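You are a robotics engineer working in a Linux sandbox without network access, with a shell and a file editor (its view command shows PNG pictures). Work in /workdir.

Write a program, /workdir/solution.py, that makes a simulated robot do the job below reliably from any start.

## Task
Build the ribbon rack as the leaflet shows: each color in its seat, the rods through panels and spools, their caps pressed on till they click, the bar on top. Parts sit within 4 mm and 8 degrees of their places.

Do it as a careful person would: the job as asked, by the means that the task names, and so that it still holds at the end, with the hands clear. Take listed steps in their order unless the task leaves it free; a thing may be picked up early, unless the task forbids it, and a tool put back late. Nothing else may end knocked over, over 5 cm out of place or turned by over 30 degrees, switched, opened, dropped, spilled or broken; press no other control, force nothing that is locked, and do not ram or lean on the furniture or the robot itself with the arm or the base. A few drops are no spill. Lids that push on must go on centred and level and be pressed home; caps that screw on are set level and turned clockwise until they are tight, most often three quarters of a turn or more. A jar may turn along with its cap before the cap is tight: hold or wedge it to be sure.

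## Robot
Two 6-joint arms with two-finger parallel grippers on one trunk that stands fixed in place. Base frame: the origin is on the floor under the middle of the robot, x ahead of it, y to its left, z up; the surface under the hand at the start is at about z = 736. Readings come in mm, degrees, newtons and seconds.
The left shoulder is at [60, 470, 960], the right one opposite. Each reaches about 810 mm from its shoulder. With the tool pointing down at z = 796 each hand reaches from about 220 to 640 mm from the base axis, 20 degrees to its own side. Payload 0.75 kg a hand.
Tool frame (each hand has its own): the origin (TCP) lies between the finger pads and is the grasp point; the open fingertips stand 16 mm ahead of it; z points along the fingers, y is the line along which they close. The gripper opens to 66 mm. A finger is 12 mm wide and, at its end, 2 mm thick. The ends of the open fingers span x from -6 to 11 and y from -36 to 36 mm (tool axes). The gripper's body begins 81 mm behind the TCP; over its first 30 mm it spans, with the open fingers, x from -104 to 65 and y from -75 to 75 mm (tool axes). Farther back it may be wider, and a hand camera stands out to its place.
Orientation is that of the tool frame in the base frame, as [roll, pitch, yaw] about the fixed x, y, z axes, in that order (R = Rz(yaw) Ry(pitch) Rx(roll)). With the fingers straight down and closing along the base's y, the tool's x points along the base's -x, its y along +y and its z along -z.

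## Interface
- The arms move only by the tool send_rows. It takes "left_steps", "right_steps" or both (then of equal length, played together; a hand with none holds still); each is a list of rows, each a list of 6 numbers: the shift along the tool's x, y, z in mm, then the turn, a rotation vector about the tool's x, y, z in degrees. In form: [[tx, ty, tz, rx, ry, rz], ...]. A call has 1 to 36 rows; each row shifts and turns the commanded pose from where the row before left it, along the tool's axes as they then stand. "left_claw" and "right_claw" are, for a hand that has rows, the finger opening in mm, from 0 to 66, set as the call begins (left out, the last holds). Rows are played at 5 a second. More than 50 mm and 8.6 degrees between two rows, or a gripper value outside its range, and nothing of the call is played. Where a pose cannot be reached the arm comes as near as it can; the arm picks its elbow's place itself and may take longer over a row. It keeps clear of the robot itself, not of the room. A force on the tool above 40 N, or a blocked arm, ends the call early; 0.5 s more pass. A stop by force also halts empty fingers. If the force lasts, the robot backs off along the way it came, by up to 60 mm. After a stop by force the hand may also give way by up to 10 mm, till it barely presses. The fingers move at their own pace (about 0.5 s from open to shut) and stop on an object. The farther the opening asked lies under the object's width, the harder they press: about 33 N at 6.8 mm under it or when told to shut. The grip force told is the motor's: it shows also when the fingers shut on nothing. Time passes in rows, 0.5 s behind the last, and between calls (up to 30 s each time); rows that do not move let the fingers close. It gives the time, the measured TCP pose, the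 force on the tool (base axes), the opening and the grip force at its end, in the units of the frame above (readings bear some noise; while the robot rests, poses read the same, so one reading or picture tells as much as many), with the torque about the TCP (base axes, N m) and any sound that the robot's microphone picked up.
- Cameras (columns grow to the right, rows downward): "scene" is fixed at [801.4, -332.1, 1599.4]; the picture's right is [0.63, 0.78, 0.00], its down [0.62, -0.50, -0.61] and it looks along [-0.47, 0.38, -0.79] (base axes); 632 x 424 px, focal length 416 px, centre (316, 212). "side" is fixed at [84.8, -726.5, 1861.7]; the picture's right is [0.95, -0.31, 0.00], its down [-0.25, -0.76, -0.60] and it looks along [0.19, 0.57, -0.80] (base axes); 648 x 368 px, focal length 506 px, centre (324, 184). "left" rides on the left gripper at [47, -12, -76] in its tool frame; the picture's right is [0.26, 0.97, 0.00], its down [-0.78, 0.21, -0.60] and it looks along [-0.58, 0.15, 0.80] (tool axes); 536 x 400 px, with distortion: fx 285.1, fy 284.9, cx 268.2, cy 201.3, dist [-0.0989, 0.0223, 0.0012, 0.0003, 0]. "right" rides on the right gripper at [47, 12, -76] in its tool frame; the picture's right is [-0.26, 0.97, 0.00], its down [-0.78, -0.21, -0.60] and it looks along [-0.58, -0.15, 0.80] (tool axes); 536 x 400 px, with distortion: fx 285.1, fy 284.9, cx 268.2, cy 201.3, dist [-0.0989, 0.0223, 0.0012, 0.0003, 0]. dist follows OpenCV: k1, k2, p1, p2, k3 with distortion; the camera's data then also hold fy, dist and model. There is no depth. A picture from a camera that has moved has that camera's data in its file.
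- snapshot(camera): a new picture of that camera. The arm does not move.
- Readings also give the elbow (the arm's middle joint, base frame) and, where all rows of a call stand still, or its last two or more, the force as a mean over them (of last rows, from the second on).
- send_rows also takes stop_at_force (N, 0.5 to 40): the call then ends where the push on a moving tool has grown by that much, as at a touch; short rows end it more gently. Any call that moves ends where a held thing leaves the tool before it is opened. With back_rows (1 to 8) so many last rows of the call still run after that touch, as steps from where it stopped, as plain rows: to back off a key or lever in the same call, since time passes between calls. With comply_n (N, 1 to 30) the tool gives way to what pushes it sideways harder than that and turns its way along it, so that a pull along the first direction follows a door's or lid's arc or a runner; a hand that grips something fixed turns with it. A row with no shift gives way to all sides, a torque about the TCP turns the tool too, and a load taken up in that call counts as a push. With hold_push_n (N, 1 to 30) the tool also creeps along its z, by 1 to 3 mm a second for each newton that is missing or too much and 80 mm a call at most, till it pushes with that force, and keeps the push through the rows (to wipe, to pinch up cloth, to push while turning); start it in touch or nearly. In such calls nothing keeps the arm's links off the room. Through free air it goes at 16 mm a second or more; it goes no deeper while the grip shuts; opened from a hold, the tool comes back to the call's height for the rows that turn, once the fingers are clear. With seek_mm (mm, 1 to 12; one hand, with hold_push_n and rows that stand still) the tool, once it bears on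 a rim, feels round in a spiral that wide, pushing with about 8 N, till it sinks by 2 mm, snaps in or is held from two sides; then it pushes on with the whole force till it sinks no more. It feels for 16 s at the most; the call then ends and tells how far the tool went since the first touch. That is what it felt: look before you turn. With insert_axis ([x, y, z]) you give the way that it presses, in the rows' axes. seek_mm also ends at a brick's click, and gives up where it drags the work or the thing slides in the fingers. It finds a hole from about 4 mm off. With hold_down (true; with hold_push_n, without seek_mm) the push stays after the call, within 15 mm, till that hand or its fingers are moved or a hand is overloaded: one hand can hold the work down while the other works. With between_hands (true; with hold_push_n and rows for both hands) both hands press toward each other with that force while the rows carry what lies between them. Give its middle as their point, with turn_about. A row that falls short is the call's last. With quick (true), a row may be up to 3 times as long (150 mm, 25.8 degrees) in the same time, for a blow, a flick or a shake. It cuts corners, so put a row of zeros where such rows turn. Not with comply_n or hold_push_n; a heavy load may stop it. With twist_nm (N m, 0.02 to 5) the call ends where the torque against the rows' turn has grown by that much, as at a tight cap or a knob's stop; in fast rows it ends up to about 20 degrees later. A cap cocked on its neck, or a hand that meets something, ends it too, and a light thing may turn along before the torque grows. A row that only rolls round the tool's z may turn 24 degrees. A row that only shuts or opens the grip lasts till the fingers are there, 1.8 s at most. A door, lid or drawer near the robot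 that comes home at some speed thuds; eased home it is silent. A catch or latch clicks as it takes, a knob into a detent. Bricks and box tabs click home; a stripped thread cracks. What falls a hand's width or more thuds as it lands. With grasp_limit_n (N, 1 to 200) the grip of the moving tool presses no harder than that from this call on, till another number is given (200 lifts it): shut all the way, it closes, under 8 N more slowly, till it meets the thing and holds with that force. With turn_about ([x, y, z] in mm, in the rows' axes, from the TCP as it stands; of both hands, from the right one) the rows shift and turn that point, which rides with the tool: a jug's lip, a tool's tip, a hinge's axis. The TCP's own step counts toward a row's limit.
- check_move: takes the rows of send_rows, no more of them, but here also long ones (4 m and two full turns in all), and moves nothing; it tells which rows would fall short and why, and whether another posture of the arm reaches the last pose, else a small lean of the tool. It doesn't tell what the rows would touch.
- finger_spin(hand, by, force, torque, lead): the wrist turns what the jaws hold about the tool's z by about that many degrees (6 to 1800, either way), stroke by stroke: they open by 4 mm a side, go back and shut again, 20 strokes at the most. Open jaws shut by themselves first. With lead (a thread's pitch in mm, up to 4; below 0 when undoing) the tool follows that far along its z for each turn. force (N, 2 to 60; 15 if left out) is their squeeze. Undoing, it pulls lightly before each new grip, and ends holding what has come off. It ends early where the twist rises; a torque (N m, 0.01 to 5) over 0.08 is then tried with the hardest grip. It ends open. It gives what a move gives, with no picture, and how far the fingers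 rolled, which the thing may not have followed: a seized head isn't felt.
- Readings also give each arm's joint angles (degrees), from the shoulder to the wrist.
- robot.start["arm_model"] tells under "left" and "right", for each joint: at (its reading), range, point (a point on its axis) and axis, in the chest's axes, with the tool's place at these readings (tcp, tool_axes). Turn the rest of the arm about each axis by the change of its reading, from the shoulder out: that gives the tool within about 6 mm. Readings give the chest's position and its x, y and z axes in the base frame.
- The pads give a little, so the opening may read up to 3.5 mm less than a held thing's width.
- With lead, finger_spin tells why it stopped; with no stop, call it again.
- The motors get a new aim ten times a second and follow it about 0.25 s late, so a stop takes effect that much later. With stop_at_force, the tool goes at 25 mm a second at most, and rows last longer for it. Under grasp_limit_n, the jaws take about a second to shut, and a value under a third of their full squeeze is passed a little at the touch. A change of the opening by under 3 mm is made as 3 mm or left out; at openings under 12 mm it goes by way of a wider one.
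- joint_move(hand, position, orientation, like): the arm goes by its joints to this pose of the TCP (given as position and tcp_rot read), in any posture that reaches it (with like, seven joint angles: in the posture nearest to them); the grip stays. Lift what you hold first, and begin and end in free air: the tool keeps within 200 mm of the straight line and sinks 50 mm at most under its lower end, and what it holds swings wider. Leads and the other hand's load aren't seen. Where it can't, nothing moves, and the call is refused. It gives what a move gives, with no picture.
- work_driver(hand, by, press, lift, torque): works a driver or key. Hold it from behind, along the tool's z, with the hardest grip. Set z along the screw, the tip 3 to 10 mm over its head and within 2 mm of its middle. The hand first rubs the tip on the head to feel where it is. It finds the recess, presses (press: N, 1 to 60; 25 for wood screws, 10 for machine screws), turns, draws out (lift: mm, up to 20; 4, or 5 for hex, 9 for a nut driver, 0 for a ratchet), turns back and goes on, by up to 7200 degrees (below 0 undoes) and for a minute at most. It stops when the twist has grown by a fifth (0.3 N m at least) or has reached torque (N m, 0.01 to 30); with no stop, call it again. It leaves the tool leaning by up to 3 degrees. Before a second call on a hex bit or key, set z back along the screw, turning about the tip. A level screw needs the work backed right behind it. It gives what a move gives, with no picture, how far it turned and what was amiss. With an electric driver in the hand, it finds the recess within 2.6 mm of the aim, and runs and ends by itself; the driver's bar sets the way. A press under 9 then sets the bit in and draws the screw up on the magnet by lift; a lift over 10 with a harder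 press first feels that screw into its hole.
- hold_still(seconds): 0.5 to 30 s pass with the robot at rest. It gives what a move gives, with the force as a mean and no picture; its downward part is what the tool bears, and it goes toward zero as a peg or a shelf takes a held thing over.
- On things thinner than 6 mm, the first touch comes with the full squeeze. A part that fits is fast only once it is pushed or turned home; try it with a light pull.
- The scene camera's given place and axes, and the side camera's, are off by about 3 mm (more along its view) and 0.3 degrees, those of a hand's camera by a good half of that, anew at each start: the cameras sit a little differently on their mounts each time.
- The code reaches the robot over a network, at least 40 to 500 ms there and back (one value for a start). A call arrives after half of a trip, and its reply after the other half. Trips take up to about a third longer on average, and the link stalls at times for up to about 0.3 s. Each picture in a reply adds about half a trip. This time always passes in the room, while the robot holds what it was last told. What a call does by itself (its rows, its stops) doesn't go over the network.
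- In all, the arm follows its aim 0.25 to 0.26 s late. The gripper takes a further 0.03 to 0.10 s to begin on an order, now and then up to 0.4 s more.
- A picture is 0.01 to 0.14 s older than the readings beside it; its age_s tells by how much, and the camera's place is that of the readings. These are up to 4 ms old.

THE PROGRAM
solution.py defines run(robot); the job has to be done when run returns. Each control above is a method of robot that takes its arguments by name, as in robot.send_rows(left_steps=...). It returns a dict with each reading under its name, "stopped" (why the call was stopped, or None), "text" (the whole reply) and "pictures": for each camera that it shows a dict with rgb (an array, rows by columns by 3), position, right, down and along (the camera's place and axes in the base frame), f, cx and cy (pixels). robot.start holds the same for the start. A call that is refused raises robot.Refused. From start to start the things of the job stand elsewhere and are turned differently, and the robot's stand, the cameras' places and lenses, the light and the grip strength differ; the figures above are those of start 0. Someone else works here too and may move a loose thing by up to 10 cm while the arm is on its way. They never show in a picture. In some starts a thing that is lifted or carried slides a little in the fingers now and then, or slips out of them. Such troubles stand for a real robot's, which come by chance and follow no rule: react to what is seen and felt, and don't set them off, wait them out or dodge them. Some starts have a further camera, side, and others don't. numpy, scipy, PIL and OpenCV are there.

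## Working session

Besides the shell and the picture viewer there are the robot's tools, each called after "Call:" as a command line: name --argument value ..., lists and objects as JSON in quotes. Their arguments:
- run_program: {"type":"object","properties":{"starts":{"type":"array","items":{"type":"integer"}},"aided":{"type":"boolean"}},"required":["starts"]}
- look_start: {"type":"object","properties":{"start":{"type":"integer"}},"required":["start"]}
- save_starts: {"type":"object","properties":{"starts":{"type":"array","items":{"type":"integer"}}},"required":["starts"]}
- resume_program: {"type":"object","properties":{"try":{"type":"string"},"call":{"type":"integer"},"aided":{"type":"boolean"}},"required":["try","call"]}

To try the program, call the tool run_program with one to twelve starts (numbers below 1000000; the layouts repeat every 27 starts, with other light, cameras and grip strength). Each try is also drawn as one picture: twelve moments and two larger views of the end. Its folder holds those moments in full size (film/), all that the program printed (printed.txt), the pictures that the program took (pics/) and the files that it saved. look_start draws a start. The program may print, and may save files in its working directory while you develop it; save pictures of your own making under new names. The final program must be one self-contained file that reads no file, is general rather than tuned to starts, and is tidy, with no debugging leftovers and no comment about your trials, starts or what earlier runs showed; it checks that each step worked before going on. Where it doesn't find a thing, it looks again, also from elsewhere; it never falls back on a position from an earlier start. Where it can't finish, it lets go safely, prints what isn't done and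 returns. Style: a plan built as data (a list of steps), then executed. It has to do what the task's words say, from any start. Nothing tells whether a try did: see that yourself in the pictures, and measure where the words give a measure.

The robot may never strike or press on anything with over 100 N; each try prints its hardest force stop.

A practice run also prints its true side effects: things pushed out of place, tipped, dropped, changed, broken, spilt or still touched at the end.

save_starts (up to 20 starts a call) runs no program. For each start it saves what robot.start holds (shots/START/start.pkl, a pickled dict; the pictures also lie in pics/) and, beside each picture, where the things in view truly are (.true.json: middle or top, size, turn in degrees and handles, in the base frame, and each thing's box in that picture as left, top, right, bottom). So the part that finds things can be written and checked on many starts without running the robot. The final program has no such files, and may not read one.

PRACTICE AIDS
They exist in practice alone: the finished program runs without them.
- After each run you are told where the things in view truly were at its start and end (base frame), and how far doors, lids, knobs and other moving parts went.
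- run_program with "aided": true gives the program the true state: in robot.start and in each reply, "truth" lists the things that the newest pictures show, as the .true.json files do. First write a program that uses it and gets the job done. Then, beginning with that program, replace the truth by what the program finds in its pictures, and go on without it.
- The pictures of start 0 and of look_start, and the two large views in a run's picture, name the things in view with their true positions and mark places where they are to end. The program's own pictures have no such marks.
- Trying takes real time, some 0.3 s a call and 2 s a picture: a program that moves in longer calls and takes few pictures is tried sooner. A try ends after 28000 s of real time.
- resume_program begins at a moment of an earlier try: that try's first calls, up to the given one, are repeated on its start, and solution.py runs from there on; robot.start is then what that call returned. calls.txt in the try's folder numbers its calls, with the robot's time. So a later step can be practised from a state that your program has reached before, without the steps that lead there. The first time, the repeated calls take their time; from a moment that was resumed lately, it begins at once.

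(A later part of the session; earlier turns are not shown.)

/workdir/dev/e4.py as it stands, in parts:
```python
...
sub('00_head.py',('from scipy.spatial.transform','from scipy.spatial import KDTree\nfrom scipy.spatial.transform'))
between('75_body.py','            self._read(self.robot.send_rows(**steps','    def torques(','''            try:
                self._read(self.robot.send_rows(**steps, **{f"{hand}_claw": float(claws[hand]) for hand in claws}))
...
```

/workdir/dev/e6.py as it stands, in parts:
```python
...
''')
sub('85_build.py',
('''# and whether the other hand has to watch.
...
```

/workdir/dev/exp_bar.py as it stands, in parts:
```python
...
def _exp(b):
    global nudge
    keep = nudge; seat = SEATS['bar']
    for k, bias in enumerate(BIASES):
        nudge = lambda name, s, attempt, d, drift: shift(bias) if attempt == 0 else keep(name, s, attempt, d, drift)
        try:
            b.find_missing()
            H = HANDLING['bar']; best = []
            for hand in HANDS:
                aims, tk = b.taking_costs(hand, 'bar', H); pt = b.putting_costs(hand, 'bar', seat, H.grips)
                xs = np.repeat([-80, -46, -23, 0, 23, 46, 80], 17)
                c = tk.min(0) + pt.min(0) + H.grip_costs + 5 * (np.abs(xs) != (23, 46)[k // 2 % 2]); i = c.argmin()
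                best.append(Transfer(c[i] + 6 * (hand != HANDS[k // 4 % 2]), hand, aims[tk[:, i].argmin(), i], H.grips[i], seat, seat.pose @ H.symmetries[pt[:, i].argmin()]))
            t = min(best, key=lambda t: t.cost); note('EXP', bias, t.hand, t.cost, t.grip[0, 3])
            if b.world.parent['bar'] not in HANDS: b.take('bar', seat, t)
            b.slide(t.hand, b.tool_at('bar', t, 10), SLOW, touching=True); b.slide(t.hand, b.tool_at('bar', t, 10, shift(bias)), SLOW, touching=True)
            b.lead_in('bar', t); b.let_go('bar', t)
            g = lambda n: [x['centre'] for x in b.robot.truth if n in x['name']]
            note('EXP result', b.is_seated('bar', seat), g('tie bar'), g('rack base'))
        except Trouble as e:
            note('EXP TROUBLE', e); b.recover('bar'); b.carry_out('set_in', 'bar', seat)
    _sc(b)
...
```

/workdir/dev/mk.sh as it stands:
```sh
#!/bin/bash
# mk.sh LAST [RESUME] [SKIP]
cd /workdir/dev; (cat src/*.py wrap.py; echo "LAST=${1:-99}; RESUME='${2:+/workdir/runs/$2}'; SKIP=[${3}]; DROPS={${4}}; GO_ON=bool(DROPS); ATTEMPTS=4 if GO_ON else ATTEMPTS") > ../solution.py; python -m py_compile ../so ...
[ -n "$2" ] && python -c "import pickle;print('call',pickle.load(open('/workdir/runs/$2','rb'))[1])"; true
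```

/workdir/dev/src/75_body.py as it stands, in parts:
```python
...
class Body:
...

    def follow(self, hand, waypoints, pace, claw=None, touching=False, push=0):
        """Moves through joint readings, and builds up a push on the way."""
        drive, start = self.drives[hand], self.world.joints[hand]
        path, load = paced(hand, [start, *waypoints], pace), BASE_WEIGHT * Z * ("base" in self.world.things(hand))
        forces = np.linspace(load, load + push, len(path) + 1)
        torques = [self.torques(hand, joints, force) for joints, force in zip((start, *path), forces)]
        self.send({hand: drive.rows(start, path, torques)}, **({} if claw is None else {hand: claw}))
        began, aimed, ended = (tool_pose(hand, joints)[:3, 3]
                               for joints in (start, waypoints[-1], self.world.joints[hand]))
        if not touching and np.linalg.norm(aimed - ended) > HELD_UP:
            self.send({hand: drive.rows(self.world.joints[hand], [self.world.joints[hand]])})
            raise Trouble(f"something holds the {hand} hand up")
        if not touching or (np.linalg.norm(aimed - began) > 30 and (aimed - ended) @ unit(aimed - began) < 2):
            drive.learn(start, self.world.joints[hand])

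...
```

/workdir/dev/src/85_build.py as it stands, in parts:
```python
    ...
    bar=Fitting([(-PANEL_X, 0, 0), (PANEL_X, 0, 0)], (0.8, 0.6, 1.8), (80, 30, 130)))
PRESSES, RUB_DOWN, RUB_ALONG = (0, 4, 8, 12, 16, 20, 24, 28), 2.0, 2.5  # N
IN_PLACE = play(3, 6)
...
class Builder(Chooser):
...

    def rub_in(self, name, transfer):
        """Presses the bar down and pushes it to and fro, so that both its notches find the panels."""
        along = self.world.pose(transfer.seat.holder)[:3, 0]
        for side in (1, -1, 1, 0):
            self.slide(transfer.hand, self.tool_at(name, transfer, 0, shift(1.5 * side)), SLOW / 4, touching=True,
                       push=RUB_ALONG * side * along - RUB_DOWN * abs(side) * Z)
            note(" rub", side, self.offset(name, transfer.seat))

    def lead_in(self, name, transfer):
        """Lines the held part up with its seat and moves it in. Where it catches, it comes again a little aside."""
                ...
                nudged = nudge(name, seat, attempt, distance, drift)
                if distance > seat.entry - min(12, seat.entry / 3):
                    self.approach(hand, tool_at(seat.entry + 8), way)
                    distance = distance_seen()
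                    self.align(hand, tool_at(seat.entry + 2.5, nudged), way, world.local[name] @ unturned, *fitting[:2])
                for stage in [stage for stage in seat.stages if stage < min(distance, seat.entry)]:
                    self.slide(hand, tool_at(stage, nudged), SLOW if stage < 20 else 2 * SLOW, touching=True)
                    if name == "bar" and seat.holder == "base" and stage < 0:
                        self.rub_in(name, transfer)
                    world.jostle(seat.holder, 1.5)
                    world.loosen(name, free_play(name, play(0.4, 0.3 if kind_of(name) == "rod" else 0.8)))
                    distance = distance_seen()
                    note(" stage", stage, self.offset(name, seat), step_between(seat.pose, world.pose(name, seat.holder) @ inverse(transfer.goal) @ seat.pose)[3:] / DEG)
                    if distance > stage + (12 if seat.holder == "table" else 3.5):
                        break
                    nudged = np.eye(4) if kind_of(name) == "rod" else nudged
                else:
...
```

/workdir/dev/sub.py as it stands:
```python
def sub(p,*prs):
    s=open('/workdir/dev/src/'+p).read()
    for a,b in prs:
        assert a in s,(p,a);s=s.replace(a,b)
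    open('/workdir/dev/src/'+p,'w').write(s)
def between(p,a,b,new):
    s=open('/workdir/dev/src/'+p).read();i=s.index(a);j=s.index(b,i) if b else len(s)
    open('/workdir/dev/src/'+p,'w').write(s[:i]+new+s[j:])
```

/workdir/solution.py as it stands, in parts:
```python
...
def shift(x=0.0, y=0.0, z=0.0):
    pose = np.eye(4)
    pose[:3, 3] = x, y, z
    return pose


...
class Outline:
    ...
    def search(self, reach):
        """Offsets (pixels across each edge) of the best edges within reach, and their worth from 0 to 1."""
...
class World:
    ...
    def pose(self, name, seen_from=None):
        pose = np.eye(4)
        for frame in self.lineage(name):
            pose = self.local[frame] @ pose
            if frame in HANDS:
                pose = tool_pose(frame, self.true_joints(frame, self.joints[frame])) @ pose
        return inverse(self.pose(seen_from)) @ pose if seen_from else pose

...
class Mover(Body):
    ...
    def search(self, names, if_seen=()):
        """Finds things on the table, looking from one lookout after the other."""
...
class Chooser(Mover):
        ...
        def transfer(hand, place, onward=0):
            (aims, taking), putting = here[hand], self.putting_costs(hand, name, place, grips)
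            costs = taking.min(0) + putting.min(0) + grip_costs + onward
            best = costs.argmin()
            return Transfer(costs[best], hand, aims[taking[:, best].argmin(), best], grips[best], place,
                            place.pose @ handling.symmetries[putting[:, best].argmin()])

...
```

```bash
cd /workdir/runs && grep -E "EXP|CAUGHT|TROUBLE|stage|rub|seated|Error" $(ls -d 05* | tail -1)/log.txt | cut -c1-110 | head -90
```

```text
[562] EXP 2.50 left 0.70 -25.22
[578]  stage 8 [ 3.57 -0.25  6.87] [-0.47  0.96  0.08]
[580]  rub 1 [ 4.07 -0.13  4.2 ]
[581]  rub -1 [-1.1   0.14  3.71]
[582]  rub 1 [ 4.49 -0.54  2.  ]
[583]  rub 0 [ 1.66 -0.14  1.44]
[585]  stage -0.50 [1.45 0.08 1.34] [-0.04 -0.29 -0.03]
[589] seated bar [0.11 0.12 0.38] 0.77 (0.88 0.74) (0.53 1.00)
[590] seated bar [0.11 0.08 0.  ] 0.43 (0.81 0.82) (0.30 1.00)
[590] EXP result True [[427.0, -44.0, 828.0]] [[427.0, -43.0, 755.0]]
[590] EXP -2.50 left 0.69 -25.22
[606]  stage 8 [-3.31 -0.66  6.4 ] [-0.4  -0.14  0.15]
[608]  rub 1 [ 2.98 -0.69  0.55]
[609]  rub -1 [-2.33  1.04 -0.16]
[610]  rub 1 [ 3.36 -0.42  0.59]
[611]  rub 0 [-0.75 -0.33  0.2 ]
[613]  stage -0.50 [-0.62 -0.44  0.8 ] [-0.09 -0.65  0.06]
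[617] seated bar [ 0.07 -0.13  0.31] 0.68 (0.95 0.74) (0.57 1.00)
[618] seated bar [-0.17 -0.05  0.  ] 0.51 (0.61 0.86) (0.37 1.00)
[618] EXP result True [[426.0, -43.0, 828.0]] [[427.0, -43.0, 755.0]]
[618] EXP 2.50 left 0.98 -46.37
[634]  stage 8 [ 1.26 -0.43  5.97] [-0.14  0.07  0.1 ]
[636]  rub 1 [6.45 0.84 6.32]
[637]  rub -1 [-1.26  1.35  4.92]
[638]  rub 1 [5.56 0.87 5.47]
[639]  rub 0 [0.41 0.22 4.92]
[641]  stage -0.50 [ 0.86 -0.52  4.08] [ 0.4   0.57 -0.46]
[641] CAUGHT bar 4.84 [ 0.86 -0.52  4.08] [ 0.43 -0.26  0.  ]
[644]  rub 1 [3.04 0.19 1.9 ]
[645]  rub -1 [-1.95  0.34  0.89]
[646]  rub 1 [ 4.04 -0.13  1.81]
[647]  rub 0 [-0.42  0.21  0.76]
[649]  stage -0.50 [-0.41  1.01  2.38] [-0.37 -1.51  0.52]
[649] CAUGHT bar 4.37 [-0.41  1.01  2.38] [0.14 0.29 0.  ]
[652]  rub 1 [ 3.41 -0.38  0.96]
[653]  rub -1 [-3.49  0.27  0.36]
[654]  rub 1 [ 4.15 -0.59  1.28]
[655]  rub 0 [-0.81 -0.6   0.26]
[657]  stage -0.50 [-0.88 -0.31  0.24] [-0.31 -0.02  0.03]
[661] seated bar [-0.51 -0.06 -0.14] 0.57 (0.89 0.89) (0.45 1.00)
[662] seated bar [-0.01 -0.04  0.12] 0.43 (0.65 0.86) (0.37 1.00)
[662] EXP result True [[426.0, -42.0, 828.0]] [[427.0, -43.0, 755.0]]
[662] EXP -2.50 left 0.99 -46.37
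[678]  stage 8 [-2.17  0.26  7.32] [-0.17 -0.04  0.13]
[680]  rub 1 [5.07 0.44 6.48]
[681]  rub -1 [-1.93  0.55  5.88]
[682]  rub 1 [ 6.29 -0.37  6.23]
[683]  rub 0 [1.96 0.26 6.03]
[685]  stage -0.50 [ 1.36 -0.01  4.95] [ 0.43  0.51 -0.16]
[685] CAUGHT bar 5.63 [ 1.36 -0.01  4.95] [ 0.68 -0.    0.  ]
[688]  rub 1 [ 3.3  -0.81  1.72]
[689]  rub -1 [-3.18  0.35  0.17]
[690]  rub 1 [ 3.58 -0.86  0.65]
[691]  rub 0 [-0.68 -0.63  0.02]
[693]  stage -0.50 [-0.86 -0.2   0.15] [0.04 0.02 0.05]
[697] seated bar [-0.55  0.04  0.01] 0.35 (0.92 0.88) (0.43 1.00)
[698] seated bar [-0.04  0.2  -0.04] 0.53 (0.87 0.82) (0.31 1.00)
[698] EXP result True [[426.0, -42.0, 828.0]] [[427.0, -43.0, 755.0]]
[698] EXP 2.50 right 0.35 -21.62
[713]  rub 1 [0.83 0.34 5.69]
[714]  rub -1 [-5.1  -0.93  2.44]
[715]  rub 1 [2.42 0.42 1.8 ]
[716]  rub 0 [-0.37 -0.33  1.51]
[718]  stage -0.50 [-0.23  0.02  2.26] [-0.95  1.78  0.03]
[718] CAUGHT bar 4.60 [-0.23  0.02  2.26] [-0.12  0.01  0.  ]
[721]  rub 1 [ 5.2   0.11 -0.11]
[722]  rub -1 [-3.93 -0.68  0.36]
[723]  rub 1 [3.48 0.42 0.01]
[724]  rub 0 [ 0.3  -0.3  -0.25]
[726]  stage -0.50 [-0.18 -0.35 -0.26] [0.15 0.56 0.2 ]
[730] seated bar [ 0.04 -0.29  0.1 ] 0.82 (0.91 0.81) (0.53 0.99)
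[731] seated bar [ 0.    0.06 -0.09] 0.57 (0.70 0.86) (0.26 1.00)
[731] EXP result True [[426.0, -43.0, 828.0]] [[427.0, -43.0, 755.0]]
[731] EXP -2.50 right 0.35 -21.62
[749]  stage 8 [-1.61  0.33  8.55] [ 0.07 -0.27 -0.21]
[751]  rub 1 [ 5.5  -0.39  0.08]
[752]  rub -1 [-3.22 -1.25  0.65]
[753]  rub 1 [ 5.12 -0.22 -0.01]
[754]  rub 0 [ 0.3  -0.15  0.13]
[756]  stage -0.50 [ 0.18 -0.34  0.64] [-0.63  0.62  0.18]
[760] seated bar [ 0.04 -0.15  0.05] 0.62 (0.92 0.81) (0.52 1.00)
[761] seated bar [ 0.08  0.12 -0.05] 0.52 (0.76 0.86) (0.26 0.98)
[761] EXP result True [[427.0, -43.0, 828.0]] [[427.0, -43.0, 755.0]]
[761] EXP 2.50 right 0.85 -43.00
[777]  stage 8 [ 2.86 -0.86  7.65] [-0.06 -0.12  0.14]
[779]  rub 1 [ 3.32  0.3  -0.48]
[780]  rub -1 [-3.76 -0.44  0.56]
[781]  rub 1 [ 4.18  0.76 -0.38]
[782]  rub 0 [ 0.16  0.02 -0.25]
[784]  stage -0.50 [-0.13 -0.21  1.53] [-0.02  1.56  0.29]
```

```bash
cd /workdir/dev && PYTHONPATH=. python - <<'E'
from sub import *
sub('75_body.py',('''touching=False, push=0):
        """Moves through joint readings, and builds up a push on the way."""''','''touching=False, push=np.zeros((2, 3))):
        """Moves through joint readings, with a push that changes evenly from one force to another."""'''),
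('''np.linspace(load, load + push, len(path) + 1)''','''load + np.linspace(*push, len(path) + 1)'''))
sub('85_build.py',('''        along = self.world.pose(transfer.seat.holder)[:3, 0]
''','''        down, along = -RUB_DOWN * Z, RUB_ALONG * self.world.pose(transfer.seat.holder)[:3, 0]
'''),('''push=RUB_ALONG * side * along - RUB_DOWN * abs(side) * Z)''','''push=(down, 0.6 * abs(side) * down + side * along))'''),
('28), 2.0, 2.5','28), 3.5, 2.5'))
E
./mk.sh 99 054_start131/ck18.pkl; (cat exp_bar.py; echo "BIASES=[2.5,-2.5]*4") >> ../solution.py
cat > barlog.sh <<'E'
cd /workdir/runs; python - "$1" <<'P'
import sys,re,glob
f=sorted(glob.glob((sys.argv[1] or '0')+'*/log.txt'))[-1];print(f)
for l in open(f):
    if ' rub ' in l: v=re.search(r'\[([^\]]*)\]\s*$',l).group(1).split();print('(%.1f %.1f)'%(float(v[0]),float(v[2])),end=' ')
    elif re.search('EXP|TROUBLE|stage|Error|choice',l): print(re.sub(' +',' ',l.strip())[:100])
P
E
chmod +x barlog.sh
```

```text
call 562
```

Call:
resume_program --try "054_start131" --call 562 --aided true

```text
start 131: the program ran to its end; ended at 1451 s after 266 calls; force stops 0; side effects: none; picture: runs/057_start131/film.png
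truly, at the start (base frame, mm): oak rack base middle [427.0, -42.0, 755.0], turned 94.0 degrees; red ribbon spool middle [363.0, 159.0, 768.0], turned -164.0 degrees; orange ribbon spool middle [304.0, -292.0, 768.0], turned -178.0 degrees; yellow ribbon spool middle [334.0, 259.0, 768.0], turned -164.0 degrees; green ribbon spool middle [300.0, -188.0, 768.0], turned -178.0 degrees; blue ribbon spool middle [308.0, -396.0, 768.0], turned -178.0 degrees; purple ribbon spool middle [378.0, 109.0, 768.0], turned -164.0 degrees; pink ribbon spool middle [306.0, -344.0, 768.0], turned -178.0 degrees; teal ribbon spool middle [320.0, 309.0, 768.0], turned -164.0 degrees; brown ribbon spool middle [302.0, -240.0, 768.0], turned -178.0 degrees; black ribbon spool middle [349.0, 209.0, 768.0], turned -164.0 degrees; white end panel middle [426.0, -231.0, 791.0], turned -77.0 degrees; white end panel middle [437.0, -280.0, 791.0], turned -77.0 degrees; wooden rod middle [481.0, 252.0, 759.0], turned 177.0 degrees; wooden rod middle [533.0, 250.0, 759.0], turned 177.0 degrees; oak tie bar middle [591.0, -12.0, 748.0], turned 97.0 degrees
truly, at the end (base frame, mm): oak rack base middle [427.0, -43.0, 755.0], turned 94.0 degrees; red ribbon spool middle [388.0, 7.0, 780.0], turned 4.0 degrees; orange ribbon spool middle [390.0, -20.0, 780.0], turned -176.0 degrees; yellow ribbon spool middle [390.0, -45.0, 780.0], turned 4.0 degrees; green ribbon spool middle [394.0, -71.0, 780.0], turned 4.0 degrees; blue ribbon spool middle [396.0, -98.0, 780.0], turned 4.0 degrees; purple ribbon spool middle [460.0, 12.0, 780.0], turned 4.0 degrees; pink ribbon spool middle [462.0, -15.0, 780.0], turned 4.0 degrees; teal ribbon spool middle [462.0, -41.0, 781.0], turned 4.0 degrees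; brown ribbon spool middle [466.0, -66.0, 780.0], turned 4.0 degrees; black ribbon spool middle [468.0, -93.0, 780.0], turned 4.0 degrees; white end panel middle [433.0, -118.0, 791.0], turned -86.0 degrees; white end panel middle [422.0, 33.0, 791.0], turned 94.0 degrees; wooden rod middle [391.0, -41.0, 780.0], turned -176.0 degrees; wooden rod middle [463.0, -36.0, 780.0], turned -176.0 degrees; oak tie bar middle [428.0, -42.0, 828.0], turned 94.0 degrees
```

```bash
cd /workdir/dev; bash barlog.sh; ./mk.sh 99 fresh:17:493 2>/dev/null; (cat exp_bar.py; echo "BIASES=[2.5,-2.5]*2") >> ../solution.py
```

```text
057_start131/log.txt
[562] EXP 2.50 left 0.70 -25.22
[578] stage 8 [3.55 0.47 7.26] [-0.31 -0.13 0.38]
(6.0 6.2) (0.4 5.9) (4.7 6.1) (4.1 5.8) [585] stage -0.50 [4.17 0.67 5.67] [ 0.33 -0.6 0.21]
(3.2 0.0) (-2.0 -0.2) (4.2 0.2) (1.2 -0.9) [593] stage -0.50 [ 0.74 0.61 -0.27] [ 0.1 -0.46 0.02]
[598] EXP result True [[427.0, -44.0, 828.0]] [[427.0, -43.0, 755.0]]
[598] EXP -2.50 left 0.71 -25.22
[614] stage 8 [-2.54 -0.02 7.64] [ 0.06 0.44 -0.04]
(3.6 0.4) (-3.1 0.0) (5.0 0.7) (-0.1 -0.3) [621] stage -0.50 [-0.42 0.08 -0.17] [-0.16 -0.47 0.03]
[626] EXP result True [[427.0, -43.0, 828.0]] [[427.0, -43.0, 755.0]]
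[626] EXP 2.50 left 0.98 -46.37
[642] stage 8 [ 1.34 -0.22 7.64] [-0.53 0. 0.02]
(2.9 0.7) (-1.6 0.3) (3.1 0.7) (-1.0 0.1) [649] stage -0.50 [-0.77 -0.34 0.01] [ 0.22 -0.03 0.11]
[654] EXP result True [[426.0, -42.0, 828.0]] [[427.0, -43.0, 755.0]]
[654] EXP -2.50 left 0.98 -46.37
[670] stage 8 [-3.33 -0.2 6.1 ] [-0.56 -0.01 0.15]
(4.9 5.5) (-3.2 4.9) (4.9 5.1) (1.0 5.1) [677] stage -0.50 [ 0.7 -0.67 4.12] [ 0.74 0.81 -0.71]
(4.8 5.0) (-0.3 5.2) (5.2 5.1) (1.1 5.2) [685] stage -0.50 [ 1.03 -0.52 4.11] [0.17 1.6 0.2 ]
(3.6 0.6) (-2.6 0.4) (3.5 1.1) (-0.3 0.1) [693] stage -0.50 [-0.38 0.01 0.35] [ 0.23 -0.12 0.28]
[698] EXP result True [[427.0, -43.0, 828.0]] [[427.0, -43.0, 755.0]]
[698] EXP 2.50 right 0.35 -21.62
[714] stage 8 [ 2.61 -1.09 6.66] [-0.11 0.03 -0.2 ]
(-0.6 4.0) (-5.9 2.0) (4.9 -0.3) (-1.4 -0.1) [721] stage -0.50 [-1.42 -0.21 0.16] [-0.94 0.09 -0.08]
[726] EXP result True [[427.0, -42.0, 828.0]] [[427.0, -43.0, 755.0]]
[726] EXP -2.50 right 0.35 -21.62
[742] stage 8 [-2.74 -0.75 7.95] [0.28 0.2 0.1 ]
(1.2 5.7) (-7.4 6.2) (1.6 5.3) (-4.7 5.7) [749] stage -0.50 [-4.65 1.07 5.79] [0.1 0.42 0.11]
(1.5 -0.5) (-4.9 0.4) (3.8 -0.2) (-0.6 -0.2) [757] stage -0.50 [-0.97 0.99 0.16] [-0.19 0.52 0.06]
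[762] EXP result True [[428.0, -42.0, 828.0]] [[427.0, -43.0, 755.0]]
[762] EXP 2.50 right 0.85 -43.00
[778] stage 8 [1.68 0.32 8.39] [0.18 0.08 0.07]
(2.6 -0.3) (-2.6 0.2) (4.3 -0.1) (-0.4 -0.6) [785] stage -0.50 [-0.47 0.26 0.41] [-0.41 0.63 0.07]
[790] EXP result True [[428.0, -42.0, 828.0]] [[427.0, -43.0, 755.0]]
[790] EXP -2.50 right 0.85 -43.00
[806] stage 8 [-3.42 -0.08 9.02] [ 0.08 -0.08 0.03]
(1.4 6.0) (-5.5 6.5) (-1.4 5.7) (-2.1 5.7) [813] stage -0.50 [-2.17 0.41 6.1 ] [-0.36 0.05 0.01]
(1.2 0.4) (-4.0 0.8) (1.6 0.5) (-0.6 0.4) [821] stage -0.50 [-0.44 0.37 0.43] [0.08 0.16 0.01]
[826] EXP result True [[428.0, -42.0, 828.0]] [[427.0, -43.0, 755.0]]
```

Call:
resume_program --try "053_start136" --call 493 --aided true

```text
start 136: the program ran to its end; ended at 1514 s after 216 calls; force stops 0; side effects: none; picture: runs/058_start136/film.png
truly, at the start (base frame, mm): oak rack base middle [467.0, 47.0, 766.0], turned -80.0 degrees; red ribbon spool middle [292.0, 117.0, 779.0], turned -161.0 degrees; orange ribbon spool middle [396.0, -223.0, 779.0], turned 177.0 degrees; yellow ribbon spool middle [257.0, 216.0, 779.0], turned -161.0 degrees; green ribbon spool middle [402.0, -119.0, 779.0], turned 177.0 degrees; blue ribbon spool middle [390.0, -326.0, 779.0], turned 177.0 degrees; purple ribbon spool middle [309.0, 68.0, 779.0], turned -161.0 degrees; pink ribbon spool middle [393.0, -275.0, 779.0], turned 177.0 degrees; teal ribbon spool middle [240.0, 265.0, 779.0], turned -161.0 degrees; brown ribbon spool middle [399.0, -171.0, 779.0], turned 177.0 degrees; black ribbon spool middle [275.0, 167.0, 779.0], turned -161.0 degrees; white end panel middle [539.0, -122.0, 802.0], turned -58.0 degrees; white end panel middle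 [565.0, -164.0, 802.0], turned -58.0 degrees; wooden rod middle [393.0, 336.0, 770.0], turned -158.0 degrees; wooden rod middle [441.0, 355.0, 770.0], turned -158.0 degrees; oak tie bar middle [587.0, 130.0, 759.0], turned -95.0 degrees
truly, at the end (base frame, mm): oak rack base middle [467.0, 47.0, 766.0], turned -80.0 degrees; red ribbon spool middle [423.0, 93.0, 791.0], turned 10.0 degrees; orange ribbon spool middle [426.0, 67.0, 791.0], turned 10.0 degrees; yellow ribbon spool middle [431.0, 41.0, 791.0], turned 10.0 degrees; green ribbon spool middle [435.0, 15.0, 791.0], turned 10.0 degrees; blue ribbon spool middle [441.0, -10.0, 791.0], turned 10.0 degrees; purple ribbon spool middle [495.0, 104.0, 791.0], turned 10.0 degrees; pink ribbon spool middle [499.0, 78.0, 791.0], turned 10.0 degrees; teal ribbon spool middle [503.0, 54.0, 791.0], turned -170.0 degrees; brown ribbon spool middle [506.0, 28.0, 791.0], turned 10.0 degrees; black ribbon spool middle [511.0, 1.0, 791.0], turned 10.0 degrees; white end panel middle [455.0, 121.0, 802.0], turned 100.0 degrees; white end panel middle [480.0, -28.0, 802.0], turned -80.0 degrees; wooden rod middle [432.0, 45.0, 790.0], turned -170.0 degrees; wooden rod middle [502.0, 56.0, 790.0], turned 10.0 degrees; oak tie bar middle [468.0, 46.0, 839.0], turned -81.0 degrees
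```

```bash
cd /workdir/dev; bash barlog.sh
```

```text
058_start136/log.txt
[543] choice 0.63 left base [ 0. 0. 79.6] lean 8.00
[565] stage 8 [-0.58 0.12 5.88] [-0.29 0.24 -0.02]
(3.4 0.0) (-2.5 -0.1) (2.6 0.0) (-0.1 -0.4) [572] stage -0.50 [-0.16 0.68 0.21] [-0.63 0. -0.07]
[577] EXP 2.50 left 0.33 -21.62
[594] stage 8 [ 1.46 -0.68 7.29] [-0.06 0.23 0.09]
(2.8 1.1) (-2.4 1.0) (4.8 1.4) (0.6 0.8) [601] stage -0.50 [ 0.84 -0.03 0.65] [ 0.5 -0.16 -0. ]
[606] EXP result True [[467.0, 46.0, 839.0]] [[467.0, 47.0, 766.0]]
[606] EXP -2.50 left 0.33 -21.62
[623] stage 8 [-2.39 0.39 7.74] [-0.1 0.03 -0. ]
(3.4 0.7) (-2.9 0.4) (5.7 1.0) (1.2 0.8) [630] stage -0.50 [1.18 0.03 0.42] [0.09 0.17 0.15]
[635] EXP result True [[467.0, 46.0, 839.0]] [[467.0, 47.0, 766.0]]
[635] EXP 2.50 left 0.82 -44.62
[651] stage 8 [ 2.51 -0.7 7.18] [-0.07 0.16 0.07]
(6.0 6.9) (-0.3 6.7) (4.8 5.6) (3.4 5.2) [658] stage -0.50 [3.33 0.18 3.68] [ 0.85 1.92 -0.18]
(5.1 1.4) (-1.5 0.9) (4.1 1.0) (0.2 0.6) [666] stage -0.50 [-0.12 -0.55 0.77] [0.22 0.36 0.16]
[671] EXP result True [[467.0, 47.0, 839.0]] [[467.0, 47.0, 766.0]]
[671] EXP -2.50 left 0.82 -44.62
[687] stage 8 [-2.84 0.46 7.95] [-0.12 0.21 0.1 ]
(5.2 5.4) (-1.6 5.6) (5.1 5.2) (1.9 5.5) [694] stage -0.50 [1.71 0.16 4.04] [ 0.36 1.98 -0.31]
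(4.3 1.0) (-2.0 0.6) (3.2 1.0) (0.6 0.9) [702] stage -0.50 [0.3 0.54 1.02] [ 0.31 -0.08 0.15]
[707] EXP result True [[468.0, 46.0, 839.0]] [[467.0, 47.0, 766.0]]
```

```bash
cd /workdir/dev && PYTHONPATH=. python - <<'E'
from sub import *
sub('85_build.py',('''    def rub_in(self, name, transfer):''','''    def rub_in(self, name, transfer, stroke):'''),
('shift(1.5 * side)','shift(side * stroke)'),
('self.rub_in(name, transfer)','self.rub_in(name, transfer, 2 + 2 * min(attempt, 2))'))
s=open('/workdir/dev/exp_bar.py').read()
s=s.replace("        nudge = lambda name, s, attempt, d, drift: shift(bias) if attempt == 0 else keep(name, s, attempt, d, drift)\n","")
s=s.replace("b.lead_in('bar', t);","b.lead_in('bar', t._replace(goal=shift(bias) @ t.goal, seat=seat._replace(pose=shift(bias) @ seat.pose)));")
open('/workdir/dev/exp_bar.py','w').write(s)
E
./mk.sh 99 054_start131/ck18.pkl; (cat exp_bar.py; echo "BIASES=[3,-3]*4") >> ../solution.py
```

```text
call 562
```

Call:
resume_program --try "054_start131" --call 562 --aided true

```text
start 131: the simulator could not run this start; take another
```

```bash
cd /workdir/dev; bash barlog.sh | grep -v "stage 8"
```

```text
058_start136/log.txt
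[543] choice 0.63 left base [ 0. 0. 79.6] lean 8.00
(3.4 0.0) (-2.5 -0.1) (2.6 0.0) (-0.1 -0.4) [572] stage -0.50 [-0.16 0.68 0.21] [-0.63 0. -0.07]
[577] EXP 2.50 left 0.33 -21.62
(2.8 1.1) (-2.4 1.0) (4.8 1.4) (0.6 0.8) [601] stage -0.50 [ 0.84 -0.03 0.65] [ 0.5 -0.16 -0. ]
[606] EXP result True [[467.0, 46.0, 839.0]] [[467.0, 47.0, 766.0]]
[606] EXP -2.50 left 0.33 -21.62
(3.4 0.7) (-2.9 0.4) (5.7 1.0) (1.2 0.8) [630] stage -0.50 [1.18 0.03 0.42] [0.09 0.17 0.15]
[635] EXP result True [[467.0, 46.0, 839.0]] [[467.0, 47.0, 766.0]]
[635] EXP 2.50 left 0.82 -44.62
(6.0 6.9) (-0.3 6.7) (4.8 5.6) (3.4 5.2) [658] stage -0.50 [3.33 0.18 3.68] [ 0.85 1.92 -0.18]
(5.1 1.4) (-1.5 0.9) (4.1 1.0) (0.2 0.6) [666] stage -0.50 [-0.12 -0.55 0.77] [0.22 0.36 0.16]
[671] EXP result True [[467.0, 47.0, 839.0]] [[467.0, 47.0, 766.0]]
[671] EXP -2.50 left 0.82 -44.62
(5.2 5.4) (-1.6 5.6) (5.1 5.2) (1.9 5.5) [694] stage -0.50 [1.71 0.16 4.04] [ 0.36 1.98 -0.31]
(4.3 1.0) (-2.0 0.6) (3.2 1.0) (0.6 0.9) [702] stage -0.50 [0.3 0.54 1.02] [ 0.31 -0.08 0.15]
[707] EXP result True [[468.0, 46.0, 839.0]] [[467.0, 47.0, 766.0]]
```

```bash
cd /workdir/dev && ls ../runs | tail -2; ./mk.sh 99 058_start136/ck18.pkl; (cat exp_bar.py; echo "BIASES=[3,-3]*4") >> ../solution.py
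```

```text
057_start131
058_start136
call 577
```

Call:
resume_program --try "058_start136" --call 577 --aided true

```text
start 136: the program ran to its end; ended at 2269 s after 429 calls; force stops 0; side effects: none; picture: runs/060_start136/film.png
truly, at the start (base frame, mm): oak rack base middle [467.0, 47.0, 766.0], turned -80.0 degrees; red ribbon spool middle [292.0, 117.0, 779.0], turned -161.0 degrees; orange ribbon spool middle [396.0, -223.0, 779.0], turned 177.0 degrees; yellow ribbon spool middle [257.0, 216.0, 779.0], turned -161.0 degrees; green ribbon spool middle [402.0, -119.0, 779.0], turned 177.0 degrees; blue ribbon spool middle [390.0, -326.0, 779.0], turned 177.0 degrees; purple ribbon spool middle [309.0, 68.0, 779.0], turned -161.0 degrees; pink ribbon spool middle [393.0, -275.0, 779.0], turned 177.0 degrees; teal ribbon spool middle [240.0, 265.0, 779.0], turned -161.0 degrees; brown ribbon spool middle [399.0, -171.0, 779.0], turned 177.0 degrees; black ribbon spool middle [275.0, 167.0, 779.0], turned -161.0 degrees; white end panel middle [539.0, -122.0, 802.0], turned -58.0 degrees; white end panel middle [565.0, -164.0, 802.0], turned -58.0 degrees; wooden rod middle [393.0, 336.0, 770.0], turned -158.0 degrees; wooden rod middle [441.0, 355.0, 770.0], turned -158.0 degrees; oak tie bar middle [587.0, 130.0, 759.0], turned -95.0 degrees
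truly, at the end (base frame, mm): oak rack base middle [468.0, 47.0, 766.0], turned -80.0 degrees; red ribbon spool middle [424.0, 93.0, 791.0], turned 10.0 degrees; orange ribbon spool middle [427.0, 67.0, 791.0], turned 10.0 degrees; yellow ribbon spool middle [431.0, 41.0, 791.0], turned 10.0 degrees; green ribbon spool middle [436.0, 15.0, 791.0], turned 10.0 degrees; blue ribbon spool middle [442.0, -10.0, 791.0], turned -170.0 degrees; purple ribbon spool middle [495.0, 104.0, 791.0], turned 10.0 degrees; pink ribbon spool middle [500.0, 79.0, 791.0], turned 10.0 degrees; teal ribbon spool middle [504.0, 54.0, 791.0], turned -170.0 degrees; brown ribbon spool middle [507.0, 28.0, 791.0], turned 10.0 degrees; black ribbon spool middle [512.0, 2.0, 791.0], turned 10.0 degrees; white end panel middle [455.0, 122.0, 802.0], turned 100.0 degrees; white end panel middle [481.0, -27.0, 802.0], turned -80.0 degrees; wooden rod middle [432.0, 46.0, 790.0], turned -170.0 degrees; wooden rod middle [503.0, 58.0, 790.0], turned 10.0 degrees; oak tie bar middle [467.0, 48.0, 839.0], turned -80.0 degrees
```

```bash
cd /workdir/dev; ls ../runs | tail -1; bash barlog.sh | grep -v "stage 8"
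```

```text
060_start136
060_start136/log.txt
[577] EXP 3 left 0.33 -21.62
(6.3 6.6) (-2.1 5.9) (7.5 6.5) (2.3 6.1) [601] stage -0.50 [1.69 0.06 6.05] [ 0.48 -0.05 -0.05]
(7.6 6.8) (-3.9 6.0) (6.9 6.8) (1.9 6.2) [609] stage -0.50 [2.19 1.03 6.16] [ 0.59 -0.15 0.2 ]
(9.6 6.8) (-5.1 6.0) (8.9 6.6) (3.2 6.2) [617] stage -0.50 [3.33 0.65 6.11] [ 0.32 -0.17 0.05]
(4.7 0.4) (-9.5 0.3) (4.6 0.4) (-0.2 0.5) [625] stage -0.50 [-0.07 0.57 0.54] [-0.22 -0.31 -0.09]
[630] EXP result True [[468.0, 46.0, 839.0]] [[467.0, 47.0, 766.0]]
[630] EXP -3 left 0.34 -21.62
(5.4 4.2) (-3.8 3.0) (3.8 -0.1) (0.5 0.0) [655] stage -0.50 [ 0.63 -0.5 0.56] [-0.15 -0.32 0.14]
[660] EXP result True [[466.0, 48.0, 839.0]] [[467.0, 47.0, 766.0]]
[660] EXP 3 left 0.82 -44.62
(7.2 7.8) (-0.6 7.3) (6.5 7.9) (5.6 7.7) [683] stage -0.50 [5.38 0.35 7.03] [ 0.59 0.12 -0.11]
(8.4 7.9) (-2.7 7.4) (9.0 8.1) (3.2 7.4) [691] stage -0.50 [3.1 0.38 6.86] [ 0.39 0.19 -0.22]
(11.6 8.3) (-4.8 7.7) (10.3 8.5) (3.1 7.9) [699] stage -0.50 [2.64 0.37 6.74] [ 0.53 0.23 -0.1 ]
(10.6 8.1) (-4.6 7.4) (10.2 8.1) (3.6 7.4) [707] stage -0.50 [3.5 0.66 7.05] [ 0.7 -0.07 -0.04]
(11.5 8.3) (-5.3 7.7) (9.9 8.8) (3.2 7.8) [715] stage -0.50 [2.42 0.42 7.23] [ 0.96 -0.15 -0.14]
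(10.5 8.4) (-2.5 8.1) (11.5 8.3) (4.2 8.0) [723] stage -0.50 [5.33 0.33 6.92] [ 0.42 0.22 -0.23]
(5.5 1.7) (-6.5 1.8) (5.7 1.5) (1.1 2.0) [731] stage -0.50 [0.58 0.02 1.86] [ 0.1 -0.52 0.22]
[736] EXP result True [[467.0, 47.0, 839.0]] [[467.0, 47.0, 766.0]]
[736] EXP -3 left 0.82 -44.62
(7.4 6.5) (0.0 6.2) (7.4 6.4) (5.0 5.7) [759] stage -0.50 [4.79 0.62 3.45] [0.51 2.53 0.23]
(8.1 6.1) (-1.9 6.6) (8.3 5.9) (2.3 5.9) [767] stage -0.50 [ 0.71 -0.03 4.47] [ 0.97 1.71 -0.31]
(9.6 1.5) (-5.2 1.8) (8.2 1.4) (2.5 1.0) [775] stage -0.50 [3.06 0.11 0.78] [ 0.08 0.24 -0.09]
[780] EXP result True [[468.0, 47.0, 839.0]] [[467.0, 47.0, 766.0]]
[780] EXP 3 right 2.21 -29.06
(0.0 4.3) (-5.9 4.4) (3.0 4.5) (-1.3 4.0) [803] stage -0.50 [-1.11 0.14 3.59] [ 0.21 -1.94 0.2 ]
(0.5 4.7) (-7.9 4.5) (2.6 4.8) (-2.2 4.6) [811] stage -0.50 [-2.67 0.23 3.68] [ 0.2 -1.98 0.36]
(2.7 5.1) (-9.2 1.3) (5.8 0.9) (-0.7 0.6) [819] stage -0.50 [-1.53 -0.44 0.52] [-0.28 -0.19 -0.13]
[824] EXP result True [[466.0, 46.0, 839.0]] [[467.0, 47.0, 766.0]]
[824] EXP -3 right 2.11 -29.06
(-1.0 6.7) (-6.0 7.1) (3.2 6.4) (-2.5 6.7) [847] stage -0.50 [-2.33 1.02 6.45] [ 0.37 0.24 -0.12]
(2.1 6.2) (-7.8 7.0) (5.2 5.9) (-2.0 6.1) [855] stage -0.50 [-1.71 1.02 6.54] [ 0.54 0.25 -0.12]
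(3.5 6.4) (-9.8 7.3) (5.0 6.5) (-1.9 6.6) [863] stage -0.50 [-2.8 0.71 6.48] [ 0.41 0.03 -0.09]
(2.8 6.5) (-9.4 7.3) (5.3 6.5) (-1.5 6.3) [871] stage -0.50 [-1.95 0.86 6.39] [ 0.43 -0. -0.13]
(2.8 6.4) (-9.2 7.4) (5.1 6.2) (-2.0 6.6) [879] stage -0.50 [-1.73 0.94 6.56] [ 0.36 0.13 -0.12]
(2.3 6.4) (-10.6 7.3) (5.5 6.1) (-1.5 6.5) [887] stage -0.50 [-1.7 0.74 6.7 ] [ 0.41 -0.06 -0.03]
(7.2 6.1) (-8.8 7.4) (5.0 6.4) (-4.5 6.9) [895] stage -0.50 [-5.02 1.26 6.51] [0.67 0.43 0.11]
(4.5 -0.2) (-5.2 0.6) (7.9 0.3) (-0.3 0.5) [903] stage -0.50 [-0.34 1.28 0.84] [-0. 0.33 -0.28]
[908] EXP result True [[468.0, 48.0, 839.0]] [[468.0, 47.0, 766.0]]
[908] EXP 3 right 2.32 -50.13
(0.6 5.9) (-6.7 5.6) (2.2 5.8) (-4.0 5.8) [931] stage -0.50 [-3.57 0.51 4.14] [ 1.15 -1.16 0.38]
(1.7 5.6) (-8.1 5.0) (1.8 5.2) (-3.7 5.1) [939] stage -0.50 [-3.45 0.41 4.09] [ 0.63 -1.23 0.44]
(2.5 5.6) (-9.1 0.7) (6.0 0.3) (-1.1 0.3) [947] stage -0.50 [-2.18 0.12 1.24] [ 0.14 0.34 -0.65]
[952] EXP result True [[467.0, 46.0, 839.0]] [[468.0, 47.0, 766.0]]
[952] EXP -3 right 2.37 -50.13
(-0.0 6.7) (-6.7 7.1) (2.5 6.3) (-2.9 6.4) [975] stage -0.50 [-2.68 1.22 6.62] [ 1.12 0.1 -0.23]
(0.8 6.8) (-8.0 7.6) (4.8 6.3) (-1.8 6.6) [983] stage -0.50 [-1.75 1.19 6.63] [ 0.4 0. -0.3]
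(5.7 6.8) (-4.3 5.5) (5.5 5.3) (-1.6 5.4) [991] stage -0.50 [-1.2 0.6 4.15] [ 0.73 -1.41 0.18]
(7.0 1.3) (-4.9 1.3) (7.2 0.8) (-0.1 1.0) [999] stage -0.50 [0.62 1.41 0.66] [ 0.19 0.43 -0.26]
[1004] EXP result True [[467.0, 48.0, 839.0]] [[468.0, 47.0, 766.0]]
```

```bash
cd /workdir/dev && PYTHONPATH=. python - <<'E'
from sub import *
sub('85_build.py',('2 + 2 * min(attempt, 2))','PANEL_ROCKING + 4 if attempt else 2)'),
('SLOW / 4, touching','SLOW / 2, touching'),
('0.6 * abs(side) * down + side * along','abs(side) * down + side * along'),
('''28), 3.5, 2.5  # N
''','''28), 2.0, 3.0  # N
PANEL_ROCKING = 8.0  # how far the panels' tops go along with the bar before it slides on them
'''))
E
./mk.sh 99 058_start136/ck18.pkl; (cat exp_bar.py; echo "BIASES=[3,-3]*4") >> ../solution.py
```

```text
call 577
```

Call:
resume_program --try "058_start136" --call 577 --aided true

```text
start 136: the program ran to its end; ended at 1865 s after 293 calls; force stops 0; side effects: none; picture: runs/061_start136/film.png
truly, at the start (base frame, mm): oak rack base middle [467.0, 47.0, 766.0], turned -80.0 degrees; red ribbon spool middle [292.0, 117.0, 779.0], turned -161.0 degrees; orange ribbon spool middle [396.0, -223.0, 779.0], turned 177.0 degrees; yellow ribbon spool middle [257.0, 216.0, 779.0], turned -161.0 degrees; green ribbon spool middle [402.0, -119.0, 779.0], turned 177.0 degrees; blue ribbon spool middle [390.0, -326.0, 779.0], turned 177.0 degrees; purple ribbon spool middle [309.0, 68.0, 779.0], turned -161.0 degrees; pink ribbon spool middle [393.0, -275.0, 779.0], turned 177.0 degrees; teal ribbon spool middle [240.0, 265.0, 779.0], turned -161.0 degrees; brown ribbon spool middle [399.0, -171.0, 779.0], turned 177.0 degrees; black ribbon spool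 middle [275.0, 167.0, 779.0], turned -161.0 degrees; white end panel middle [539.0, -122.0, 802.0], turned -58.0 degrees; white end panel middle [565.0, -164.0, 802.0], turned -58.0 degrees; wooden rod middle [393.0, 336.0, 770.0], turned -158.0 degrees; wooden rod middle [441.0, 355.0, 770.0], turned -158.0 degrees; oak tie bar middle [587.0, 130.0, 759.0], turned -95.0 degrees
truly, at the end (base frame, mm): oak rack base middle [468.0, 40.0, 766.0], turned -80.0 degrees; red ribbon spool middle [424.0, 86.0, 791.0], turned -169.0 degrees; orange ribbon spool middle [427.0, 60.0, 791.0], turned 10.0 degrees; yellow ribbon spool middle [432.0, 34.0, 791.0], turned 11.0 degrees; green ribbon spool middle [436.0, 8.0, 791.0], turned 11.0 degrees; blue ribbon spool middle [443.0, -17.0, 791.0], turned -169.0 degrees; purple ribbon spool middle [494.0, 99.0, 791.0], turned -169.0 degrees; pink ribbon spool middle [499.0, 73.0, 791.0], turned -169.0 degrees; teal ribbon spool middle [504.0, 48.0, 791.0], turned -170.0 degrees; brown ribbon spool middle [507.0, 22.0, 791.0], turned 10.0 degrees; black ribbon spool middle [512.0, -4.0, 791.0], turned 10.0 degrees; white end panel middle [454.0, 114.0, 802.0], turned 100.0 degrees; white end panel middle [482.0, -34.0, 802.0], turned -80.0 degrees; wooden rod middle [432.0, 38.0, 790.0], turned -169.0 degrees; wooden rod middle [503.0, 51.0, 790.0], turned 11.0 degrees; oak tie bar middle [468.0, 41.0, 839.0], turned -79.0 degrees
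```

```bash
cd /workdir/dev; ls ../runs | tail -1; bash barlog.sh | grep -v "stage 8"
```

```text
061_start136
061_start136/log.txt
[577] EXP 3 left 0.33 -21.62
(6.6 7.2) (-1.2 6.4) (5.6 6.9) (3.6 6.7) [600] stage -0.50 [3.4 1.04 6.41] [0.53 0.1 0. ]
(15.0 7.1) (-11.2 1.2) (7.8 0.9) (-0.1 0.8) [608] stage -0.50 [-1.83 0.45 0.94] [ 0.36 -0.38 -0.18]
[613] EXP result True [[468.0, 44.0, 839.0]] [[468.0, 45.0, 766.0]]
[613] EXP -3 left 0.36 -21.62
(6.5 6.7) (-3.0 1.1) (3.9 0.8) (0.9 1.2) [637] stage -0.50 [ 0.89 -0.04 0.85] [0.22 0.15 0.33]
[642] EXP result True [[468.0, 45.0, 839.0]] [[468.0, 45.0, 766.0]]
[642] EXP 3 left 0.82 -44.62
(7.1 7.7) (-0.7 6.9) (4.5 2.8) (0.5 2.5) [665] stage -0.50 [0.45 0.01 3.78] [-0.02 -1.74 0.32]
(15.2 7.4) (-11.5 1.8) (8.2 0.2) (0.1 0.4) [673] stage -0.50 [-2.43 0.03 1.32] [ 0.41 -0.6 -0.16]
[678] EXP result True [[469.0, 42.0, 839.0]] [[469.0, 43.0, 766.0]]
[678] EXP -3 left 0.82 -44.62
(7.0 6.8) (-1.1 6.7) (7.3 6.5) (3.2 5.9) [702] stage -0.50 [ 3.12 -0.54 5.47] [ 0.31 1.06 -0.27]
(11.5 0.9) (-7.9 2.5) (10.2 1.2) (0.8 0.8) [710] stage -0.50 [ 3.02 -0.16 0.79] [-0.17 -0.18 -0.42]
[715] EXP result True [[468.0, 45.0, 839.0]] [[468.0, 45.0, 766.0]]
[715] EXP 3 right 2.22 -29.06
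(-0.3 6.6) (-6.9 6.6) (2.3 6.6) (-5.1 5.9) [738] stage -0.50 [-5.28 0.93 5.19] [ 0.61 -0.66 -0.16]
(11.0 6.5) (-11.2 0.9) (8.6 1.3) (-1.4 0.6) [746] stage -0.50 [-4.63 0.73 0.9 ] [ 0.12 0.55 -0.03]
[751] EXP result True [[468.0, 43.0, 839.0]] [[467.0, 43.0, 766.0]]
[751] EXP -3 right 2.11 -29.06
(0.4 6.4) (-8.1 7.2) (3.3 6.2) (-2.4 6.5) [774] stage -0.50 [-2.63 1.12 6.47] [ 0.97 0.09 -0.02]
(11.5 2.7) (-7.8 1.1) (10.3 1.2) (1.2 1.0) [782] stage -0.50 [ 2.78 -0.11 0.91] [ 0.12 0.29 -0.3 ]
[787] EXP result True [[468.0, 45.0, 839.0]] [[468.0, 45.0, 766.0]]
[787] EXP 3 right 2.43 -50.13
(0.9 5.2) (-8.2 5.4) (4.0 5.8) (-3.6 5.5) [811] stage -0.50 [-3.57 0.56 4. ] [ 0.9 -1.27 0.48]
(10.5 6.7) (-12.3 1.9) (8.3 2.4) (0.2 2.0) [819] stage -0.50 [-2.31 1.17 3.33] [ 0.03 2.09 -0.5 ]
(8.3 1.2) (-9.6 0.4) (8.9 1.2) (0.5 0.0) [827] stage -0.50 [-2.74 0.66 0.75] [ 0.22 0.27 -0.25]
[832] EXP result True [[468.0, 39.0, 839.0]] [[468.0, 40.0, 766.0]]
[832] EXP -3 right 2.20 -50.13
(-0.3 6.4) (-6.0 7.2) (5.7 5.4) (-0.5 6.2) [855] stage -0.50 [-0.35 0.69 6.35] [ 0.58 -0.14 -0.29]
(11.6 1.2) (-6.4 0.8) (11.3 1.4) (2.3 0.9) [863] stage -0.50 [2.8 0.29 0.84] [-0.01 0.44 0.15]
[868] EXP result True [[468.0, 41.0, 839.0]] [[468.0, 40.0, 766.0]]
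```

```bash
cd /workdir/dev && ./mk.sh 11 "fresh:11:236:first panel" 2>/dev/null; echo "ATTEMPTS=1" >> ../solution.py; tail -2 ../solution.py; cat lk.py
```

```text
LAST=11; RESUME='/workdir/runs/fresh:11:236:first panel'; SKIP=[]; DROPS={}; GO_ON=bool(DROPS); ATTEMPTS=4 if GO_ON else ATTEMPTS
ATTEMPTS=1
"""lk.py run n1 n2 ... : overlay after refit (suffix p = prior)"""
from lib import *
import zlib,os
def rundir(r): return sorted(glob.glob(f'/workdir/runs/{r}*'))[0]
def load(r,n):
    c,d,wv,tr=pickle.loads(zlib.decompress(open(rundir(r)+'/looks/%04d.pkl'%n,'rb').read()))
    d['rgb']=cv2.imdecode(d['rgb'],1);w=World();vars(w).update(wv)
    if 'printer' not in w.slot: w.slot['printer']=np.arange(6)+len(w.covariance);w.covariance=np.pad(w.covariance,(0,6))
    return c,Sight(c,Picture(d)),w,tr
def numbers(r): return sorted(int(f[:4]) for f in os.listdir(rundir(r)+'/looks'))
def relook(c,S,w,focus='base'):
    b=Builder.__new__(Builder);b.world=w;b.snapshot=lambda c:S;b.look(c,focus);return b
if __name__=='__main__':
    r=sys.argv[1];N=numbers(r);ims=[];A=sys.argv[2:];sc=2 if len(A)==1 else 1.5 if len(A)<=2 else 1 if len(A)<=6 else .8
    for a in A:
        n=min(N,key=lambda k:abs(k-int(a.rstrip('pr'))));c,S,w,tr=load(r,n)
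        if a[-1] not in 'pr': relook(c,S,w)
        im=draw(S,w,s=sc,names=[c if c in HANDS else 'left'] if a[-1]=='r' else None);cv2.putText(im,str(n),(5,20),0,.6,(255,255,0),2);ims.append(im)
    montage(ims,'a',min(len(A),3 if len(A)<=6 else 4))
```

Call:
resume_program --try "053_start132" --call 236 --aided true

```text
start 132: the program ran to its end; ended at 895 s after 110 calls; force stops 0; side effects: none; picture: runs/062_start132/film.png
truly, at the start (base frame, mm): oak rack base middle [487.0, 132.0, 756.0], turned -93.0 degrees; red ribbon spool middle [275.0, 236.0, 769.0], turned -179.0 degrees; orange ribbon spool middle [377.0, -48.0, 769.0], turned -166.0 degrees; yellow ribbon spool middle [273.0, 340.0, 769.0], turned -179.0 degrees; green ribbon spool middle [353.0, 53.0, 769.0], turned -166.0 degrees; blue ribbon spool middle [402.0, -149.0, 769.0], turned -166.0 degrees; purple ribbon spool middle [276.0, 184.0, 769.0], turned -179.0 degrees; pink ribbon spool middle [390.0, -99.0, 769.0], turned -166.0 degrees; teal ribbon spool middle [272.0, 392.0, 769.0], turned -179.0 degrees; brown ribbon spool middle [365.0, 2.0, 769.0], turned -166.0 degrees; black ribbon spool middle [274.0, 288.0, 769.0], turned -179.0 degrees; white end panel middle [493.0, -46.0, 792.0], turned -60.0 degrees; white end panel middle [518.0, -89.0, 792.0], turned -60.0 degrees; wooden rod middle [564.0, 407.0, 760.0], turned -154.0 degrees; wooden rod middle [610.0, 430.0, 760.0], turned -154.0 degrees; oak tie bar middle [371.0, 385.0, 749.0], turned 86.0 degrees
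truly, at the end (base frame, mm): oak rack base middle [487.0, 132.0, 756.0], turned -93.0 degrees; red ribbon spool middle [453.0, 186.0, 782.0], turned 177.0 degrees; orange ribbon spool middle [451.0, 160.0, 781.0], turned 177.0 degrees; yellow ribbon spool middle [451.0, 134.0, 781.0], turned -3.0 degrees; green ribbon spool middle [450.0, 107.0, 781.0], turned -3.0 degrees; blue ribbon spool middle [448.0, 82.0, 781.0], turned -2.0 degrees; purple ribbon spool middle [526.0, 183.0, 781.0], turned -3.0 degrees; pink ribbon spool middle [524.0, 156.0, 782.0], turned 178.0 degrees; teal ribbon spool middle [522.0, 130.0, 781.0], turned 177.0 degrees; brown ribbon spool middle [522.0, 104.0, 781.0], turned 177.0 degrees; black ribbon spool middle [521.0, 78.0, 781.0], turned -2.0 degrees; white end panel middle [438.0, -104.0, 791.0], turned -48.0 degrees; white end panel middle [522.0, -95.0, 793.0], turned -60.0 degrees; wooden rod middle [564.0, 407.0, 760.0], turned -154.0 degrees; wooden rod middle [610.0, 430.0, 760.0], turned -154.0 degrees; oak tie bar middle [371.0, 385.0, 749.0], turned 86.0 degrees
Trouble with the first panel: cannot find the first panel
step 11 <run_path>.Trouble: the first panel is not in its place after 1 attempts
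```

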